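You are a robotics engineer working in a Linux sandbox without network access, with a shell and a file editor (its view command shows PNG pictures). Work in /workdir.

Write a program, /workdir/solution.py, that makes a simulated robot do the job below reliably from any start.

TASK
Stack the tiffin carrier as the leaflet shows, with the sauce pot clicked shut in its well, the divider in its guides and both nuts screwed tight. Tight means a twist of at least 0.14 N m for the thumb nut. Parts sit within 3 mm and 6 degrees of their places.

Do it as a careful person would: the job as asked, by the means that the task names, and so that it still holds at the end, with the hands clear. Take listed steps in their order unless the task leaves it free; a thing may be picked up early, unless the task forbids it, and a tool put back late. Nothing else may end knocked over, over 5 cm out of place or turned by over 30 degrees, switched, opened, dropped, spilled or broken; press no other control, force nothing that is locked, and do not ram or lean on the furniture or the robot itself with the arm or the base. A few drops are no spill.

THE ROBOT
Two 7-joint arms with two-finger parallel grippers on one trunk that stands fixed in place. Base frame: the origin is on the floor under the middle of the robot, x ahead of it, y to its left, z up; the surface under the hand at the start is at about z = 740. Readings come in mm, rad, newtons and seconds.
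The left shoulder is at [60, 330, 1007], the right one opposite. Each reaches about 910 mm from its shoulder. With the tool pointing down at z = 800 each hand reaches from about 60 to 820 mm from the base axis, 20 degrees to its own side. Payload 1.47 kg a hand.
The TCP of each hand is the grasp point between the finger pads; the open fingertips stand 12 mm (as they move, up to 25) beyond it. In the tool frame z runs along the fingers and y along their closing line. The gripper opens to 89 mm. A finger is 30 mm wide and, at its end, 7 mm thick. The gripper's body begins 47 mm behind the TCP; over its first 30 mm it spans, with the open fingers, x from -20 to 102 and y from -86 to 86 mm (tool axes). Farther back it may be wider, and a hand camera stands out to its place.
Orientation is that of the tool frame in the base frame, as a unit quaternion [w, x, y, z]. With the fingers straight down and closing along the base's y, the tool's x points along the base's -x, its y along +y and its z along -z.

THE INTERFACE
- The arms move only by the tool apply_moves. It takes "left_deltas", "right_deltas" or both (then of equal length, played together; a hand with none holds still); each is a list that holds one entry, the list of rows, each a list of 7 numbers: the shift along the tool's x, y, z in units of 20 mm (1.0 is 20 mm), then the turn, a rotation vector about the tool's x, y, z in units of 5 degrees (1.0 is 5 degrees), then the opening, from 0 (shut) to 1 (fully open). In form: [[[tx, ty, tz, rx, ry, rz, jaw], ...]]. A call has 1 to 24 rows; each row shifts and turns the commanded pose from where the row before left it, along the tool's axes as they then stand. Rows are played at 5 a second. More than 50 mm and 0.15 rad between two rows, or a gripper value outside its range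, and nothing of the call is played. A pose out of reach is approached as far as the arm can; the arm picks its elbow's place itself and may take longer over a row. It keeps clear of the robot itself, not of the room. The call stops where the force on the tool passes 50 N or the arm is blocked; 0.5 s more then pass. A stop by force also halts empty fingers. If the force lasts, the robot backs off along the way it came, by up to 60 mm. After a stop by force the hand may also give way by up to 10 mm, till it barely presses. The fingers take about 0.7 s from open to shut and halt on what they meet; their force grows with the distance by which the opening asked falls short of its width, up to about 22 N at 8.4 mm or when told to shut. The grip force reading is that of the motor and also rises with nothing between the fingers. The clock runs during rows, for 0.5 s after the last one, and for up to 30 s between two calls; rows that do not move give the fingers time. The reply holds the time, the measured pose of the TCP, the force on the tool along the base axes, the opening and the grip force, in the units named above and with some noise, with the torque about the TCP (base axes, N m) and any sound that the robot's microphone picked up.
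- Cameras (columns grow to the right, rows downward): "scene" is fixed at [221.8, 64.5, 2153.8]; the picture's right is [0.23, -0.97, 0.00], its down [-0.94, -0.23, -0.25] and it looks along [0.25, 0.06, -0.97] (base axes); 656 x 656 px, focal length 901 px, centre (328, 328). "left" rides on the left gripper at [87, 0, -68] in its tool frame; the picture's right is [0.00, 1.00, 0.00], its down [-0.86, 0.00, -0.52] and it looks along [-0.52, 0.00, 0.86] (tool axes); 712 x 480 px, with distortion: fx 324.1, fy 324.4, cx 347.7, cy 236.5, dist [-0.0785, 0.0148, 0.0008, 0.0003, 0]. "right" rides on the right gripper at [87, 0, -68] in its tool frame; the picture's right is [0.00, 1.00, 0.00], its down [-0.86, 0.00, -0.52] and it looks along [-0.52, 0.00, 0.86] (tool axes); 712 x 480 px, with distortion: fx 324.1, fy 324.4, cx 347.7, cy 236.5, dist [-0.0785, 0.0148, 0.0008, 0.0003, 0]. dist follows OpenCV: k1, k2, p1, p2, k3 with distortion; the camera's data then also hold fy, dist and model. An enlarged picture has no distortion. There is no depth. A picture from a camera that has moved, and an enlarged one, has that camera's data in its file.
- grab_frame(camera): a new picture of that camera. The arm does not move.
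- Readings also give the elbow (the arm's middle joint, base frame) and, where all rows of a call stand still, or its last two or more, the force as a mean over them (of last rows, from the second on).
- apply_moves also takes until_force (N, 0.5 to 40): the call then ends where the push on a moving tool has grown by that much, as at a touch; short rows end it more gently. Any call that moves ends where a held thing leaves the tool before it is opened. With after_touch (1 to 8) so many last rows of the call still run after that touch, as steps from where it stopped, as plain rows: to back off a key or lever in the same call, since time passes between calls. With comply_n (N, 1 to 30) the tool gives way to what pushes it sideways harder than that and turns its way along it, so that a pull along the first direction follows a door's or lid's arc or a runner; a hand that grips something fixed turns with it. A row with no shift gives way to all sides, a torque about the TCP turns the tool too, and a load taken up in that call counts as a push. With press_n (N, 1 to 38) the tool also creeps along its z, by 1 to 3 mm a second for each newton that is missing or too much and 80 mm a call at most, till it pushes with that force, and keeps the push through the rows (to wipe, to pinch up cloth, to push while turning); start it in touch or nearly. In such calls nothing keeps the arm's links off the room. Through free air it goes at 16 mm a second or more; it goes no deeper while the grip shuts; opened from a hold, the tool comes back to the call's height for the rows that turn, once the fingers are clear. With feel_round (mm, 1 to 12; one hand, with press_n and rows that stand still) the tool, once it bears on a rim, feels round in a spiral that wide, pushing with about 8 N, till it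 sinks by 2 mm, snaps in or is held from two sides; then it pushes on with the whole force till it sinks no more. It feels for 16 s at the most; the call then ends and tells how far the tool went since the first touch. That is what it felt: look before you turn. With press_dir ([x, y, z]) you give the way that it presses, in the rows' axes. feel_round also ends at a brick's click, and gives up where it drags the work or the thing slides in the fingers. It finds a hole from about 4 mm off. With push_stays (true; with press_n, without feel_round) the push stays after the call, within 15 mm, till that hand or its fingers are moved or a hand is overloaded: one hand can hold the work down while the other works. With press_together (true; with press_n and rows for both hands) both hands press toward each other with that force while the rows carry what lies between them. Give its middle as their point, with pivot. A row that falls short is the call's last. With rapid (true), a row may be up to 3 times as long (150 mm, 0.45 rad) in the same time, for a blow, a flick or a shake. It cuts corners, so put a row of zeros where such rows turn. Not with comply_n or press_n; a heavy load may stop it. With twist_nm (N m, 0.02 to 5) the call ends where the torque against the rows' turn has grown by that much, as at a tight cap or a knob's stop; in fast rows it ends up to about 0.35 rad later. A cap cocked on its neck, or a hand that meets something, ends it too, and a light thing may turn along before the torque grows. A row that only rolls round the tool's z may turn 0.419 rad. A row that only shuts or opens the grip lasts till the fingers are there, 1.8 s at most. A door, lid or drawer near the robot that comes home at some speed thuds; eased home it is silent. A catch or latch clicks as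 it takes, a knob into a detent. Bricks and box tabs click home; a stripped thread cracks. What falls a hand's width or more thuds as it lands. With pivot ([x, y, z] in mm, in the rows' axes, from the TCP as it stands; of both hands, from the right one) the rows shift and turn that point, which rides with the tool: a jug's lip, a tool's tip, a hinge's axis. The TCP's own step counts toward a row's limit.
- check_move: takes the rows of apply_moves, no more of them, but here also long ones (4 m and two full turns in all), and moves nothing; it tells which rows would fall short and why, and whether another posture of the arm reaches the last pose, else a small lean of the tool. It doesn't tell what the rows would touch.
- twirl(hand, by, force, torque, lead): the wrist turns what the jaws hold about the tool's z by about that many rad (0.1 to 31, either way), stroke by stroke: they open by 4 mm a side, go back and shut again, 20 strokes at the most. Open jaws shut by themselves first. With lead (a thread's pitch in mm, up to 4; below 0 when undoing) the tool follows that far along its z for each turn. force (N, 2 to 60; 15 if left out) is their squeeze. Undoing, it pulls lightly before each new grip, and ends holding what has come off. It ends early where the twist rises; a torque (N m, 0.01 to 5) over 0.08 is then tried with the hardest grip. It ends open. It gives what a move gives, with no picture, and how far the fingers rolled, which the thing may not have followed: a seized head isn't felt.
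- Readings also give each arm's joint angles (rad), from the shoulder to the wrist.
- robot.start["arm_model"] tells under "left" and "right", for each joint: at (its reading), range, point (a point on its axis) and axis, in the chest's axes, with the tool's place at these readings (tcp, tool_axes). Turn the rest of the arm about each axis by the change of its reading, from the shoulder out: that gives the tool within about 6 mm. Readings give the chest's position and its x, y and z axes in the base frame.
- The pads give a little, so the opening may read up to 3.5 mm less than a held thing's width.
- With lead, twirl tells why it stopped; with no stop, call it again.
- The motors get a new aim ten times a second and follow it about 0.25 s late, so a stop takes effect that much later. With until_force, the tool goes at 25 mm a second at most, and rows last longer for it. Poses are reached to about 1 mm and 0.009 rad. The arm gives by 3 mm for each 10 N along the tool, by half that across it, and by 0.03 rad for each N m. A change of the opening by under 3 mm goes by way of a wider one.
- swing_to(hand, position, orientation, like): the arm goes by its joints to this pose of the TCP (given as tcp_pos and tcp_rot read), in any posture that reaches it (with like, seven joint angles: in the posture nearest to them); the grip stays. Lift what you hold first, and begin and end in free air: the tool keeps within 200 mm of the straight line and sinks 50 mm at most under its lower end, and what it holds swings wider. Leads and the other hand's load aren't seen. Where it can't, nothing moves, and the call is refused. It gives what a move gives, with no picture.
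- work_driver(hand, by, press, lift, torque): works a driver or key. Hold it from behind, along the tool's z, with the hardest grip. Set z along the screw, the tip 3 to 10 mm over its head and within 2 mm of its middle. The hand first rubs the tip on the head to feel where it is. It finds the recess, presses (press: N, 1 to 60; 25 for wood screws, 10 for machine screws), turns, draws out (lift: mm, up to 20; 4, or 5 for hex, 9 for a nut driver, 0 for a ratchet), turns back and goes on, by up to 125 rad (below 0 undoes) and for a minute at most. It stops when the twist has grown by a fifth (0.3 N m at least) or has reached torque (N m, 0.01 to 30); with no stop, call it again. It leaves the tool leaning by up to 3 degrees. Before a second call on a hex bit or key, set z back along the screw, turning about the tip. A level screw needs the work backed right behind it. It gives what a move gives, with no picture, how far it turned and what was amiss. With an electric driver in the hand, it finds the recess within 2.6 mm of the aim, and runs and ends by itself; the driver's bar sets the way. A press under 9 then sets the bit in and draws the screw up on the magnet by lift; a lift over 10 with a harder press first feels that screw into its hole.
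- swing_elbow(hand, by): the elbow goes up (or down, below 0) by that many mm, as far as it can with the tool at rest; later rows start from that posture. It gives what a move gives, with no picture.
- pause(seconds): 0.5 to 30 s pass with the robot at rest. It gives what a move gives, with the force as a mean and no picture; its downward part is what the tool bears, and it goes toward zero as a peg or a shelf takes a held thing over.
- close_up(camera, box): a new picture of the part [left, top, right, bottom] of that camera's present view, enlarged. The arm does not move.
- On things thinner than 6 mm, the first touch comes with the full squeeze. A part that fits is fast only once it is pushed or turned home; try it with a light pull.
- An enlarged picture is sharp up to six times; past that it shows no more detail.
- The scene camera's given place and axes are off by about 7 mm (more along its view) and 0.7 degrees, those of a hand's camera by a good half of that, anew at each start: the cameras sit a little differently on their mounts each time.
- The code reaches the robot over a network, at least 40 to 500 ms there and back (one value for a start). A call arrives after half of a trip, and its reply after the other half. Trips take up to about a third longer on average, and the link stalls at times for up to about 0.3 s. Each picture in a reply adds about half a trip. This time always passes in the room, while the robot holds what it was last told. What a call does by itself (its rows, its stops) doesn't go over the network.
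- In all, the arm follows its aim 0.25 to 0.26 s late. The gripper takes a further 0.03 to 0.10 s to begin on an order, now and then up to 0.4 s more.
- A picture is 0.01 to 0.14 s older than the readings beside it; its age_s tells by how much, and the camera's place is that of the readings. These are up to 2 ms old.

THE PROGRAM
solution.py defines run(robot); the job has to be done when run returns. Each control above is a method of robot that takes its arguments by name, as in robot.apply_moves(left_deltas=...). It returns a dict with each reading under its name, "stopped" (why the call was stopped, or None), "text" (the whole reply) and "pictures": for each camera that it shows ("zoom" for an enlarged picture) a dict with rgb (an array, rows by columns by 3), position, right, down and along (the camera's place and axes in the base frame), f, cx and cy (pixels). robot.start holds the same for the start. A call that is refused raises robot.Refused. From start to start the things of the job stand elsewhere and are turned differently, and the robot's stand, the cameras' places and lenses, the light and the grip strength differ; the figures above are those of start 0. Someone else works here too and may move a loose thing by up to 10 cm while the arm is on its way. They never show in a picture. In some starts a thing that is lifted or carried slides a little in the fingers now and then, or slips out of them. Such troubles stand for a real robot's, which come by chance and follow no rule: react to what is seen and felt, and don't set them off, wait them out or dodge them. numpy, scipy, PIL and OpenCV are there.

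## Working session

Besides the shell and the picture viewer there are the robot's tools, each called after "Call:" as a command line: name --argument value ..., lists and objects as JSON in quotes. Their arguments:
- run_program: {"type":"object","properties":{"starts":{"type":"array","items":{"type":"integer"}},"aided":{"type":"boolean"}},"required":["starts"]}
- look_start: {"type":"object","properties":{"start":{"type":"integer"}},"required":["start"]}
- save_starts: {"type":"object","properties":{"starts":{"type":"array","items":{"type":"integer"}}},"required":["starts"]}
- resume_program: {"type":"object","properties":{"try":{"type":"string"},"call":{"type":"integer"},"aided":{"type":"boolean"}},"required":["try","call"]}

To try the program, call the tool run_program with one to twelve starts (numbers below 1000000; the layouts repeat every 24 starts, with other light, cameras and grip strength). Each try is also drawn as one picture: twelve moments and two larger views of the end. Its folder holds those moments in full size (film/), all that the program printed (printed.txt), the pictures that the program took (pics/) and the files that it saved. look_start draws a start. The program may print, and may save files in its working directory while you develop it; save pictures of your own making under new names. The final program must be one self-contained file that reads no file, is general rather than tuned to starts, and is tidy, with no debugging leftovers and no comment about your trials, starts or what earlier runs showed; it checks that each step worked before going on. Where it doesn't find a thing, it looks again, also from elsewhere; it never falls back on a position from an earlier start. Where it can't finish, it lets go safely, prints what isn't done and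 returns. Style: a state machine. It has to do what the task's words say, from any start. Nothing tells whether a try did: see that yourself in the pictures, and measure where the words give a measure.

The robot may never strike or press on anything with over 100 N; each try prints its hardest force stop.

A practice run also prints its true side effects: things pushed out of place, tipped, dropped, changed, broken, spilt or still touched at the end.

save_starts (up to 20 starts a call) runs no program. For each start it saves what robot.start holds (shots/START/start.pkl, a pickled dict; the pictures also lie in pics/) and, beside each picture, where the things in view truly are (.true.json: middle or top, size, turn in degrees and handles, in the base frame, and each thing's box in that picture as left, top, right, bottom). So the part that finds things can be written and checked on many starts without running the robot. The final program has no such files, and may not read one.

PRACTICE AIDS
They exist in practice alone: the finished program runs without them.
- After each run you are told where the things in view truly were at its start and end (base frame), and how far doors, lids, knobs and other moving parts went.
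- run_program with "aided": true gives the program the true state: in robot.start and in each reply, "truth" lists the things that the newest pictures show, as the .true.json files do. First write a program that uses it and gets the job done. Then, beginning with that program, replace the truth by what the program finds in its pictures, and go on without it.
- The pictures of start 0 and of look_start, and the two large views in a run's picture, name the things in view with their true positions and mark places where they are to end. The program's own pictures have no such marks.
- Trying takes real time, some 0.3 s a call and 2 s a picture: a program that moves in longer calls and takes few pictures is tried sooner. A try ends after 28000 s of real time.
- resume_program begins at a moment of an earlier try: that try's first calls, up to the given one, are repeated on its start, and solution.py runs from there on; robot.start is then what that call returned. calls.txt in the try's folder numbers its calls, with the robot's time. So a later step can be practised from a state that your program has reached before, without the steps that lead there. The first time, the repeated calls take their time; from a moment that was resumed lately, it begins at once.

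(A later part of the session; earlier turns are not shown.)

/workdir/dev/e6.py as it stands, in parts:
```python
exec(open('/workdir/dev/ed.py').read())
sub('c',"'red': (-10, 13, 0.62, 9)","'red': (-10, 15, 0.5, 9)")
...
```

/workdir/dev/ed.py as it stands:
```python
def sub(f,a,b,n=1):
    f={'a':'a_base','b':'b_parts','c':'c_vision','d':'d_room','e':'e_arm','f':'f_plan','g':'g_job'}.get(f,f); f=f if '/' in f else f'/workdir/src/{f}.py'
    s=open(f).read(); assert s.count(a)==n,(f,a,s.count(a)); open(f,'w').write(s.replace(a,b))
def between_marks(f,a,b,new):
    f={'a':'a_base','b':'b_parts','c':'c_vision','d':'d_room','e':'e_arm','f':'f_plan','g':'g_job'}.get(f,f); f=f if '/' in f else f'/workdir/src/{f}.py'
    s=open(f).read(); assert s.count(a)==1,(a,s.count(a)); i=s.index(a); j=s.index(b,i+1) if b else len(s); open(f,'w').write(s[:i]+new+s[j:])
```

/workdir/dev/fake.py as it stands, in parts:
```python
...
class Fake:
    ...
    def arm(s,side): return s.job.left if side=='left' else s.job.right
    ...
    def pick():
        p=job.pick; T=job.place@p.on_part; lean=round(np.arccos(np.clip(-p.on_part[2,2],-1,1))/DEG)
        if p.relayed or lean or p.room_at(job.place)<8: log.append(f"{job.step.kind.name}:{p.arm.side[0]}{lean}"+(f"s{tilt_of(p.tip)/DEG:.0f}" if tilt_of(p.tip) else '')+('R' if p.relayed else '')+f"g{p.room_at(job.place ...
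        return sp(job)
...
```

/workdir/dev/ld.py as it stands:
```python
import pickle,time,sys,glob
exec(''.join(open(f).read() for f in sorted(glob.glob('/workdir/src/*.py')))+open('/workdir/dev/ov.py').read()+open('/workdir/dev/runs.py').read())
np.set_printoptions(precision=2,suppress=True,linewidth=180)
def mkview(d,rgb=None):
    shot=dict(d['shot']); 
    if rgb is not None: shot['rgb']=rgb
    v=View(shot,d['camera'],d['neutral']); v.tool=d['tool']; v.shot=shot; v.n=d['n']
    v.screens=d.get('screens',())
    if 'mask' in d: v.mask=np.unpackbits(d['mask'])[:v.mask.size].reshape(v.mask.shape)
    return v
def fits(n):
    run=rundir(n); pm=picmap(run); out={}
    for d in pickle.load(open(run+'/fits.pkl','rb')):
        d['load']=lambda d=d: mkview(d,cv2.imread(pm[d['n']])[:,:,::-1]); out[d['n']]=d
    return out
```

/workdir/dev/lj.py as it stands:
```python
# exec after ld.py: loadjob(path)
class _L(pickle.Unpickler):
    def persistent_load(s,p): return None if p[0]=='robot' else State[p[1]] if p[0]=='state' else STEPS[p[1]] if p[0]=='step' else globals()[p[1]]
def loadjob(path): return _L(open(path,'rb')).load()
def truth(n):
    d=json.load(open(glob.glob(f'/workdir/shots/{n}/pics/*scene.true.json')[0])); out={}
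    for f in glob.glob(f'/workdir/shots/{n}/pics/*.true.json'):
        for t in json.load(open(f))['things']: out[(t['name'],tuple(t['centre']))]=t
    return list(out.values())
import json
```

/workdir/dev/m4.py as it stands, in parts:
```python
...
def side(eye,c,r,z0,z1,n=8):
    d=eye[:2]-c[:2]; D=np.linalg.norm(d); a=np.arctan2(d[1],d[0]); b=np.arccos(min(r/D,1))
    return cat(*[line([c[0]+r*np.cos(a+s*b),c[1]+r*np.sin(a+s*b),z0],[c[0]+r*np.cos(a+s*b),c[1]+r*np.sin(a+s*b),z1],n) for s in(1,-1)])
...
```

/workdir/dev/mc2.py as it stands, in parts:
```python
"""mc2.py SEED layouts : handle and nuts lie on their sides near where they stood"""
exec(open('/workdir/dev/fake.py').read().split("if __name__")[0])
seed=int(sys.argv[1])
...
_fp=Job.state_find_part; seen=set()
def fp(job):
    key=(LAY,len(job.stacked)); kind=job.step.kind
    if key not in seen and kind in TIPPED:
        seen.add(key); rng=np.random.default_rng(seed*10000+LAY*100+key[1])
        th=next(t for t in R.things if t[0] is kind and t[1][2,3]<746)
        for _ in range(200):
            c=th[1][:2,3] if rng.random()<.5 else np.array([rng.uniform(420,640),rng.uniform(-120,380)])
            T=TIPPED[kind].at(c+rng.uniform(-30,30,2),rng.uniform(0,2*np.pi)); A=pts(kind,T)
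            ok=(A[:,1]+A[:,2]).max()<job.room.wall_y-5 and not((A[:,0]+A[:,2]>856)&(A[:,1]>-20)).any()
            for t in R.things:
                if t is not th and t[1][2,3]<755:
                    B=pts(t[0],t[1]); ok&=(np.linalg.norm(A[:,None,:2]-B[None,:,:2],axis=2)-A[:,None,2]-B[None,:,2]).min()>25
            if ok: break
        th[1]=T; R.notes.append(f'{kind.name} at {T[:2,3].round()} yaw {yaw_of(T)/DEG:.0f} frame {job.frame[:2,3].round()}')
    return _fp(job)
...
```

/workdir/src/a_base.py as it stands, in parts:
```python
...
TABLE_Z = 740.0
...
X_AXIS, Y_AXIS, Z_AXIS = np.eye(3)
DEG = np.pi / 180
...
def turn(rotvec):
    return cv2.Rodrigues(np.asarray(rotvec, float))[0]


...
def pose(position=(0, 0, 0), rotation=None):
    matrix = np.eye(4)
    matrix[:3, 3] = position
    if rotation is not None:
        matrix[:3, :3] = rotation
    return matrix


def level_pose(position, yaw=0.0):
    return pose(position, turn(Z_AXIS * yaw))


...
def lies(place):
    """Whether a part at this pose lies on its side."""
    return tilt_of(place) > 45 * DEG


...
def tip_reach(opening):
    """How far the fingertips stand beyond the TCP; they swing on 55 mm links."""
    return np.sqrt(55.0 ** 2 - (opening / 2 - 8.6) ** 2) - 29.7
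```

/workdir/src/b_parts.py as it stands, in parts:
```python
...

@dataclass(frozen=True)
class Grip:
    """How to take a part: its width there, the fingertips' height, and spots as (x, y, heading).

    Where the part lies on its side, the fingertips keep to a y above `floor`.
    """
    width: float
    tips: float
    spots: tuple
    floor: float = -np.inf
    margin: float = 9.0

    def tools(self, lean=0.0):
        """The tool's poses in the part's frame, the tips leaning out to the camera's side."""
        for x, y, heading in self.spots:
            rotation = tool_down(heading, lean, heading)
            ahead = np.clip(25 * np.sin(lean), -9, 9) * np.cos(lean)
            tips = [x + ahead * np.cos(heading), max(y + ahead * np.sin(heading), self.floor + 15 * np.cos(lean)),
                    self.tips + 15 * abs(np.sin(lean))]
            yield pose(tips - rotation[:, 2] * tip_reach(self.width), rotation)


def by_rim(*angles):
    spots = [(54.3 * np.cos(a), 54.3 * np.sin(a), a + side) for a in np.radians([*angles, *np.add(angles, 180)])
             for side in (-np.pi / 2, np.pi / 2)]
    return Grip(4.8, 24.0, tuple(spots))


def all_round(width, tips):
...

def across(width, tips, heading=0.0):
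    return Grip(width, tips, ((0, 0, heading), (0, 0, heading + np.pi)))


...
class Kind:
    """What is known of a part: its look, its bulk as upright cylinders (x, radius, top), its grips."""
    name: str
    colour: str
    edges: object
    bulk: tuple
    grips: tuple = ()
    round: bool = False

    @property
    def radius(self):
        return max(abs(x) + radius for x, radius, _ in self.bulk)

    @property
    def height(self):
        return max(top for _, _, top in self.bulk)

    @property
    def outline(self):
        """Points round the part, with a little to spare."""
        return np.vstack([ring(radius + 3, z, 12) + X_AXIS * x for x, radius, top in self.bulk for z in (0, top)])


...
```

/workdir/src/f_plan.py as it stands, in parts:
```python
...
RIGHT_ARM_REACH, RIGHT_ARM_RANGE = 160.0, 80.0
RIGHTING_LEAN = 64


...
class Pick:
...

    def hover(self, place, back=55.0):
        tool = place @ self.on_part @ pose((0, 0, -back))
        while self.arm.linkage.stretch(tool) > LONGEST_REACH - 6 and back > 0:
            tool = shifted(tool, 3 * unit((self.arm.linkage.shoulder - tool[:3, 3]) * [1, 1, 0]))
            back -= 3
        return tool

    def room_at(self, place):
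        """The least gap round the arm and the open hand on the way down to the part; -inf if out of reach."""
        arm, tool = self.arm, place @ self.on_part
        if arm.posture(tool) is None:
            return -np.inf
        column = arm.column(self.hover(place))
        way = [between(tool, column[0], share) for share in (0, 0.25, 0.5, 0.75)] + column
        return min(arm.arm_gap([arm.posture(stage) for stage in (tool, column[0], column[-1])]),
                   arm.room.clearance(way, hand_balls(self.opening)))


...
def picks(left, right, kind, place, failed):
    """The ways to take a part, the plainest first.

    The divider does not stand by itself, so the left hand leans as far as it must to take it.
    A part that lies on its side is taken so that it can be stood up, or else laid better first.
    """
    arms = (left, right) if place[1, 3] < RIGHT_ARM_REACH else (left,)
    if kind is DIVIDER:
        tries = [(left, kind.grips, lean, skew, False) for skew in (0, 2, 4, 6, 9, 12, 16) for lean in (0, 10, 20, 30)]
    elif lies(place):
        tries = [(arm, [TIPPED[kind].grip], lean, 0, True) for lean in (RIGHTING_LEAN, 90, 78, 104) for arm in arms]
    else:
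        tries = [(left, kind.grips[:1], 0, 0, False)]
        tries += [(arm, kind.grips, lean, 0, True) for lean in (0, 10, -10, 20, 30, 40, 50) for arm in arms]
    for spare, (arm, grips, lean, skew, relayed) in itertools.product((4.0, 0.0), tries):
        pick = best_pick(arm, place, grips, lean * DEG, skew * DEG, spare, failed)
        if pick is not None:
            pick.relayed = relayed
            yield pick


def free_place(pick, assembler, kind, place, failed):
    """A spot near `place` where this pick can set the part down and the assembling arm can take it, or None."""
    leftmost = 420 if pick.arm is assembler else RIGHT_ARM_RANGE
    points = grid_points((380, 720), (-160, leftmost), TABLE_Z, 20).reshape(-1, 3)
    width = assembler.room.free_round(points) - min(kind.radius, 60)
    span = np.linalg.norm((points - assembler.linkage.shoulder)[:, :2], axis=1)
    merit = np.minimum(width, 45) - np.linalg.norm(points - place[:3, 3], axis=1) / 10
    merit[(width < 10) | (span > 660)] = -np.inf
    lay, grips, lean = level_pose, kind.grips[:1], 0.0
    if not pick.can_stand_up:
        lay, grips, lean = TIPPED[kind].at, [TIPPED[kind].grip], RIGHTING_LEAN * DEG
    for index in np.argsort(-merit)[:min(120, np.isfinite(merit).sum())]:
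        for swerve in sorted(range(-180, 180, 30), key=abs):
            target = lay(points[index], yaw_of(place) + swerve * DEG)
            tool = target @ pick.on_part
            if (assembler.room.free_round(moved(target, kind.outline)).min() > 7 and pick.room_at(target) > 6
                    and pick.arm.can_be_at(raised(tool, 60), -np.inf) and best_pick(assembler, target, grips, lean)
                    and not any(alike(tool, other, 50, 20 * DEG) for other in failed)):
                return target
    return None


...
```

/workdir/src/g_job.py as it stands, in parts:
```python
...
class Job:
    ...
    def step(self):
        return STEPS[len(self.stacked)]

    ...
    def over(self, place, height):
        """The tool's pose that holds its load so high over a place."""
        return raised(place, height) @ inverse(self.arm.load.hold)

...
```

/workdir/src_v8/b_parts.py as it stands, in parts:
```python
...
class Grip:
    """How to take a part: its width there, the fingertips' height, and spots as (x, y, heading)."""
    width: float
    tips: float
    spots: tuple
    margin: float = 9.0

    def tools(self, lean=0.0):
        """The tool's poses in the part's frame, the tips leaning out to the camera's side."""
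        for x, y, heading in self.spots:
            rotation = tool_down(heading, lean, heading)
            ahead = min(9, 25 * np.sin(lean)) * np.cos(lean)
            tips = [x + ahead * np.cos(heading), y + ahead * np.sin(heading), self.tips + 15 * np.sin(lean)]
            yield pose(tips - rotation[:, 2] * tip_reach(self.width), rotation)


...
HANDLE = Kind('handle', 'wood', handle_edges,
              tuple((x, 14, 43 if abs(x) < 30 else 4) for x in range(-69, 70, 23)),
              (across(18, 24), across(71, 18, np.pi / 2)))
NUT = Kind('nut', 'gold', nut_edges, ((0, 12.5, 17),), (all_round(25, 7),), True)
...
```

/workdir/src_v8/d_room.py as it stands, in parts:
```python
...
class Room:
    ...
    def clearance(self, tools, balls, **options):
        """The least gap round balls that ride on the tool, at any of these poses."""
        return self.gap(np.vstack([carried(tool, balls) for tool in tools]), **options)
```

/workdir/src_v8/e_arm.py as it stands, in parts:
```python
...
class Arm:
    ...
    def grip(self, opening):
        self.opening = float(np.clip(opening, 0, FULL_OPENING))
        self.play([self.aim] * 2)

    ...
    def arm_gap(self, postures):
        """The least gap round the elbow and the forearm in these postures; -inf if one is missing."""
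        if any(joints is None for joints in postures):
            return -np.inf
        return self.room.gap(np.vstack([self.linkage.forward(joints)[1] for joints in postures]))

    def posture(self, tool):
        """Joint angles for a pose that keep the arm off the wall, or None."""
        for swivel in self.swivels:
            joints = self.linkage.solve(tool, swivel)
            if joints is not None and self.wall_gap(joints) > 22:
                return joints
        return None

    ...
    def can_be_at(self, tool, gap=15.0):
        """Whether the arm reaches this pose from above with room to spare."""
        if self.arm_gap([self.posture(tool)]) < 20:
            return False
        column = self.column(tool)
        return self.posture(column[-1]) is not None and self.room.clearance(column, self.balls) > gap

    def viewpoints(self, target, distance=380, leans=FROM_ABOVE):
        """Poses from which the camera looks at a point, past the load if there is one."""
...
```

```bash
cd /workdir; python3 - <<'E'
exec(open('/workdir/dev/ed.py').read())
sub('b','''    """How to take a part: its width there, the fingertips' height, and spots as (x, y, heading).

    Where the part lies on its side, the fingertips keep to a y above `floor`.
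    """''','''    """How to take a part: its width there, the fingertips' height, and spots as (x, y, heading)."""''')
sub('b','''    floor: float = -np.inf
''','')
sub('b','''            tips = [x + ahead * np.cos(heading), max(y + ahead * np.sin(heading), self.floor + 15 * np.cos(lean)),
                    self.tips + 15 * abs(np.sin(lean))]
            yield pose(tips - rotation[:, 2] * tip_reach(self.width), rotation)
''','''            tips = [x + ahead * np.cos(heading), y + ahead * np.sin(heading), self.tips + 15 * abs(np.sin(lean))]
            yield pose(tips - rotation[:, 2] * tip_reach(self.width), rotation)


class SideGrip(Grip):
    """A grip on a part that lies with its y up, given in the axes that the part had before it tipped over."""

    def tools(self, lean=0.0):
        return (pose(rotation=turn(-X_AXIS * np.pi / 2)) @ tool for tool in super().tools(lean))
''')
sub('b','''def across(width, tips, heading=0.0):
    return Grip(width, tips, ((0, 0, heading), (0, 0, heading + np.pi)))
''','''def across(width, tips, heading=0.0, y=0.0, grip=Grip):
    return grip(width, tips, ((0, y, heading), (0, y, heading + np.pi)))
''')
between_marks('b','''@dataclass(frozen=True)
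class Tipped:''','''@dataclass(frozen=True)
class Step:''','''@dataclass(frozen=True)
class Tipped:
    """How a part lies that has fallen on its side.

    It is turned about its x by `angle`, its origin is `height` over the table, and its coloured body has
    its middle at z = `middle`. With the grip `righting` it can be stood up; with `grips` it stays lying.
    """
    angle: float
    height: float
    middle: float
    righting: SideGrip
    grips: tuple

    def at(self, point, yaw):
        """The part's pose when its coloured body lies at this point."""
        lying = pose((0, self.middle, self.height), turn(X_AXIS * self.angle))
        return level_pose([*point[:2], TABLE_Z], yaw) @ lying


TIPPED = {
    HANDLE: Tipped(94.3 * DEG, 12.2, 35.0, SideGrip(71, -7, ((0, -31.6, -np.pi / 2),)),
                   (across(71, -6, np.pi / 2, -32, SideGrip), across(43, -5, 0, -21.5, SideGrip))),
    NUT: Tipped(90 * DEG, 12.5, 8.5, SideGrip(25, -11, ((0, -23.1, -np.pi / 2),)),
                (across(25, -10, np.pi / 2, -12, SideGrip), across(17, -10, 0, -8.5, SideGrip))),
}


''')
sub('f','RIGHTING_LEAN = 64\n','LEANS = (0, 10, -10, 20, 30, 40, 50)\nRIGHTING_LEAN = -26\n')
between_marks('f','''    @property
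    def can_stand_up''','    def hover(','')
sub('f','''        tries = [(arm, [TIPPED[kind].grip], lean, 0, True) for lean in (RIGHTING_LEAN, 90, 78, 104) for arm in arms]
''','''        tries = [(arm, [TIPPED[kind].righting], RIGHTING_LEAN, 0, True) for arm in arms]
        tries += [(arm, TIPPED[kind].grips, lean, 0, True) for lean in LEANS for arm in arms]
''')
sub('f','for lean in (0, 10, -10, 20, 30, 40, 50) for arm','for lean in LEANS for arm')
sub('f','''    if not pick.can_stand_up:
        lay, grips, lean = TIPPED[kind].at, [TIPPED[kind].grip], RIGHTING_LEAN * DEG
''','''    if lies(place) and pick.grip in TIPPED[kind].grips:
        lay, grips, lean = TIPPED[kind].at, [TIPPED[kind].righting], RIGHTING_LEAN * DEG
''')
sub('f','''for stage in (tool, column[0], column[-1])]),''','''for stage in (tool, *column[:-1:3], column[-1])]),''')
sub('e','''        if self.arm_gap([self.posture(tool)]) < 20:
            return False
        column = self.column(tool)
        return self.posture(column[-1]) is not None and self.room.clearance(column, self.balls) > gap
''','''        if self.arm_gap([self.posture(tool)]) < 20:
            return False
        column = self.column(tool)
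        return (all(self.posture(stage) is not None for stage in column[:0:-2])
                and self.room.clearance(column, self.balls) > gap)
''')
sub('/workdir/dev/mc2.py',"th=next(t for t in R.things if t[0] is kind and t[1][2,3]<746)","th=next((t for t in R.things if t[0] is kind and t[1][2,3]<746),None)\n        if th is None: return _fp(job)")
sub('/workdir/dev/fake.py',"""log.append(f"{job.step.kind.name}:{p.arm.side[0]}{lean}\"""","""log.append(f"{job.step.kind.name}:{p.arm.side[0]}{lean}{'w%d'%p.grip.width if lies(job.place) else ''}\"""")
E
(timeout 570 python3 dev/mc2.py 1 0 1 2 3 4 6 > /tmp/a.txt 2>&1 & timeout 570 python3 dev/mc2.py 1 7 8 9 10 22 11 > /tmp/b.txt 2>&1; wait); cat /tmp/a.txt /tmp/b.txt | cut -c1-220
```

```text
0 done 10 t1484 calls 756 pics 192 cpu 69 sauce pot:l20Rg13 lid:r10Rg37 handle:r64w71Rg86 nut:l64w25Rg44
       handle at [484.  70.] yaw -88 frame [605. 175.]
       nut at [536. 268.] yaw -145 frame [605. 175.]
1 done 10 t1452 calls 740 pics 190 cpu 54 divider:l10g6 lid:l20Rg18 handle:r64w71Rg22 nut:l0g8 nut:l64w25Rg88
       handle at [ 843. -175.] yaw -120 frame [641. 175.]
       nut at [400. 196.] yaw 150 frame [641. 175.]
2 done 10 t1459 calls 734 pics 188 cpu 45 divider:l10g33 handle:r140w71Rg30 handle:l64w71Rg19 nut:l64w25Rg49
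       handle at [ 835. -153.] yaw 60 frame [613. 161.]
       nut at [515. 378.] yaw -18 frame [613. 161.]
3 done 10 t1539 calls 777 pics 198 cpu 77 lid:r0Rg67 handle:r64w71Rg15 nut:l90w17Rg26 nut:l64w25Rg12 nut:l64w25Rg63
       handle at [ 861. -232.] yaw -106 frame [614. 142.]
       nut at [441. 228.] yaw -76 frame [614. 142.]
       nut at [376. 161.] yaw 49 frame [614. 142.]
4 done 10 t1451 calls 744 pics 193 cpu 47 handle:l90w43Rg20 handle:l64w71Rg22 nut:l20Rg6 nut:l64w25Rg21
       handle at [596. 393.] yaw -32 frame [637. 221.]
       nut at [488. 152.] yaw -175 frame [637. 221.]
6 done 10 t1503 calls 759 pics 195 cpu 50 lid:r10Rg49 handle:l90w71Rg65 handle:l64w71Rg25 nut:r64w25Rg4
       handle at [492. 336.] yaw -92 frame [593. 154.]
       nut at [556. -61.] yaw 8 frame [593. 154.]
7 done 10 t1523 calls 774 pics 199 cpu 81 stopper:l10Rg25 divider:l30g7 handle:l90w71Rg22 handle:l64w71Rg18 nut:l64w25Rg78 nut:l64w25Rg63
       handle at [538.  75.] yaw 113 frame [622. 235.]
       nut at [410. 239.] yaw -136 frame [622. 235.]
       nut at [463.  10.] yaw 0 frame [622. 235.]
8 done 10 t1468 calls 746 pics 192 cpu 59 divider:l10g7 lid:r0Rg43 handle:r90w43Rg60 handle:l64w71Rg56 nut:l64w25Rg93
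       handle at [ 884. -261.] yaw -135 frame [634. 153.]
       nut at [387. 204.] yaw 22 frame [634. 153.]
9 done 10 t1663 calls 832 pics 211 cpu 98 stopper:r0Rg36 divider:l2s2g30 lid:r10Rg35 handle:r64w71Rg90 nut:l90w17Rg29 nut:l64w25Rg15 nut:l90w25Rg16 nut:l64w25Rg14
       handle at [ 893. -205.] yaw -100 frame [576. 162.]
       nut at [475.  24.] yaw 180 frame [576. 162.]
       nut at [685. 289.] yaw -48 frame [576. 162.]
10 done 10 t1545 calls 774 pics 199 cpu 48 divider:l20s2g11 handle:r90w43Rg42 handle:l64w71Rg50 nut:l90w17Rg29 nut:l64w25Rg19 nut:r64w25Rg177
       handle at [844. -94.] yaw 1 frame [641. 170.]
       nut at [460. 247.] yaw -20 frame [641. 170.]
       nut at [366. 118.] yaw -148 frame [641. 170.]
22 done 10 t1469 calls 748 pics 193 cpu 62 handle:l64w71Rg13 nut:r64w25Rg53 nut:l90w17Rg5 nut:l64w25Rg58
       handle at [467. 333.] yaw 72 frame [593. 159.]
       nut at [515.  49.] yaw -87 frame [593. 159.]
       nut at [701. 117.] yaw -146 frame [593. 159.]
11 done 10 t1641 calls 835 pics 216 cpu 51 stopper:l20Rg6 divider:l10g8 lid:r0Rg41 handle:l90w43Rg30 handle:l64w71Rg20 nut:l90w17Rg28 nut:l64w25Rg73 nut:l64w25Rg25
       handle at [589. 272.] yaw -178 frame [652. 140.]
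       nut at [604. -14.] yaw -176 frame [652. 140.]
       nut at [567. 407.] yaw -85 frame [652. 140.]
```

```bash
cd /workdir; cat build.py; ls dev/x*.py; sed -n '/^def picks/,/^def seats/p' src/f_plan.py; sed -n '/def measure/,/def sight/p' src/g_job.py; ls runs | tail -3
```

```text
"""build.py final | build.py [resume=PATH] [stop=EXPR] [exp=FILE] [pics=0] [save=0]"""
import sys,glob
src=''.join(open(f).read() for f in sorted(glob.glob('/workdir/src/*.py')))
o=dict(a.split('=',1) for a in sys.argv[1:] if '=' in a)
if 'final' not in sys.argv:
    src+='\n'+open('/workdir/dev/ov.py').read()+f"\nRESUME={o.get('resume')!r}\nPICTURES={o.get('pics',1)}\nSAVE={o.get('save',1)}\nSTOP={'lambda job: '+o['stop'] if 'stop' in o else None}\nEXPERIMENT=None\n"
    src+=open('/workdir/dev/harness.py').read()
    if 'exp' in o: src+='\n'+open(o['exp']).read()
compile(src,'solution.py','exec'); open('/workdir/solution.py','w').write(src)
dev/x1.py
dev/x2.py
dev/x3.py
dev/x4.py
dev/x5.py
dev/x5b.py
dev/x6.py
dev/x7.py
dev/x8.py
dev/x9.py
def picks(left, right, kind, place, failed):
    """The ways to take a part, the plainest first.

    The divider does not stand by itself, so the left hand leans as far as it must to take it.
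    A part that lies on its side is taken so that it can be stood up, or else laid better first.
    """
    arms = (left, right) if place[1, 3] < RIGHT_ARM_REACH else (left,)
    if kind is DIVIDER:
        tries = [(left, kind.grips, lean, skew, False) for skew in (0, 2, 4, 6, 9, 12, 16) for lean in (0, 10, 20, 30)]
    elif lies(place):
        tries = [(arm, [TIPPED[kind].righting], RIGHTING_LEAN, 0, True) for arm in arms]
        tries += [(arm, TIPPED[kind].grips, lean, 0, True) for lean in LEANS for arm in arms]
    else:
        tries = [(left, kind.grips[:1], 0, 0, False)]
        tries += [(arm, kind.grips, lean, 0, True) for lean in LEANS for arm in arms]
    for spare, (arm, grips, lean, skew, relayed) in itertools.product((4.0, 0.0), tries):
        pick = best_pick(arm, place, grips, lean * DEG, skew * DEG, spare, failed)
        if pick is not None:
            pick.relayed = relayed
            yield pick


def free_place(pick, assembler, kind, place, failed):
    """A spot near `place` where this pick can set the part down and the assembling arm can take it, or None."""
    leftmost = 420 if pick.arm is assembler else RIGHT_ARM_RANGE
    points = grid_points((380, 720), (-160, leftmost), TABLE_Z, 20).reshape(-1, 3)
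    width = assembler.room.free_round(points) - min(kind.radius, 60)
    span = np.linalg.norm((points - assembler.linkage.shoulder)[:, :2], axis=1)
    merit = np.minimum(width, 45) - np.linalg.norm(points - place[:3, 3], axis=1) / 10
    merit[(width < 10) | (span > 660)] = -np.inf
    lay, grips, lean = level_pose, kind.grips[:1], 0.0
    if lies(place) and pick.grip in TIPPED[kind].grips:
        lay, grips, lean = TIPPED[kind].at, [TIPPED[kind].righting], RIGHTING_LEAN * DEG
    for index in np.argsort(-merit)[:min(120, np.isfinite(merit).sum())]:
        for swerve in sorted(range(-180, 180, 30), key=abs):
            target = lay(points[index], yaw_of(place) + swerve * DEG)
            tool = target @ pick.on_part
            if (assembler.room.free_round(moved(target, kind.outline)).min() > 7 and pick.room_at(target) > 6
                    and pick.arm.can_be_at(raised(tool, 60), -np.inf) and best_pick(assembler, target, grips, lean)
                    and not any(alike(tool, other, 50, 20 * DEG) for other in failed)):
                return target
    return None


def seats(step, base):
    def measure(self, kind, guess, slack, edges=None, screens=(), any_way=False):
        """The exact pose of a part near `guess`, or None if it isn't there; with `any_way` it may have tipped over."""
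        camera = self.arm.camera
        view = self.arm.past_load(camera.of(edges or kind.edges, guess, slack + 4))
        view.screens = screens
        place, agreement = fit_level(view, kind, guess, slack, edges)
        rough = place
        if not camera.calibrated:
            rough, rough_agreement = fit_roughly(view, kind, place, slack)
            agreement = max(agreement, rough_agreement)
        # From above, a tin has much the outline of the bare frame.
        if kind is FRAME and not self.stacked and clarity(view, lambda eye: post_edges(eye, 70), rough) < 0.75:
            return None
        if any_way and kind in TIPPED and agreement < 0.85:
            fits = [(place, agreement), *fit_tipped(view, kind)]
            place, agreement = max(fits, key=lambda entry: entry[1] * clarity(view, kind.edges, entry[0]))
        return place if agreement > 0.55 else None

    def sight(self, view, kind):
026_start122
026_start96
026_start98
```

```bash
cd /workdir; ls; ls dev src; wc -l src/*.py; cat build.py
```

```text
build.py
dev
pics
runs
shots
solution.py
src
src_v1
src_v2
src_v3
src_v4
src_v5
src_v6
src_v7
src_v8
start0
summ.py
dev:
cal0.pkl
col.py
e1.py
e2.py
e3.py
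e4.py
e5.py
e6.py
ed.py
fake.py
h1.py
h2.py
harness.py
holds.pkl
holds.py
ld.py
lib0.py
lj.py
log.sh
m2.py
m3.py
m4.py
m5.py
m6.py
m7.py
m8.py
mc.py
mc2.py
meas.py
mv.py
o.png
o2.png
ov.py
reach.py
runs.py
sh.py
t1.py
t10.py
t11.py
t12.py
t13.py
t14.py
t15.py
t16.py
t17.py
t18.py
t19.py
t2.py
t20.py
t21.py
t22.py
t23.py
t24.py
t25.py
t26.py
t27.py
t28.py
t29.py
t3.py
t30.py
t31.py
t32.py
t33.py
t34.py
t35.py
t36.py
t37.pkl
t37.py
t38.py
t39.py
t4.py
t40.py
t41.py
t42.py
t5.py
t6.py
t7.py
t8.py
t9.py
tcal.py
tcal2.py
tdet.py
tik.py
touch.py
tw.py
v1.py
v2.py
v3.py
v4.py
wides.py
x1.py
x2.py
x3.py
x4.py
x5.py
x5b.py
x6.py
x7.py
x8.py
x9.py

src:
a_base.py
b_parts.py
c_vision.py
d_room.py
e_arm.py
f_plan.py
g_job.py
   121 src/a_base.py
   316 src/b_parts.py
   480 src/c_vision.py
   127 src/d_room.py
   442 src/e_arm.py
   175 src/f_plan.py
   534 src/g_job.py
  2195 total
"""build.py final | build.py [resume=PATH] [stop=EXPR] [exp=FILE] [pics=0] [save=0]"""
import sys,glob
src=''.join(open(f).read() for f in sorted(glob.glob('/workdir/src/*.py')))
o=dict(a.split('=',1) for a in sys.argv[1:] if '=' in a)
if 'final' not in sys.argv:
    src+='\n'+open('/workdir/dev/ov.py').read()+f"\nRESUME={o.get('resume')!r}\nPICTURES={o.get('pics',1)}\nSAVE={o.get('save',1)}\nSTOP={'lambda job: '+o['stop'] if 'stop' in o else None}\nEXPERIMENT=None\n"
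    src+=open('/workdir/dev/harness.py').read()
    if 'exp' in o: src+='\n'+open(o['exp']).read()
compile(src,'solution.py','exec'); open('/workdir/solution.py','w').write(src)
```

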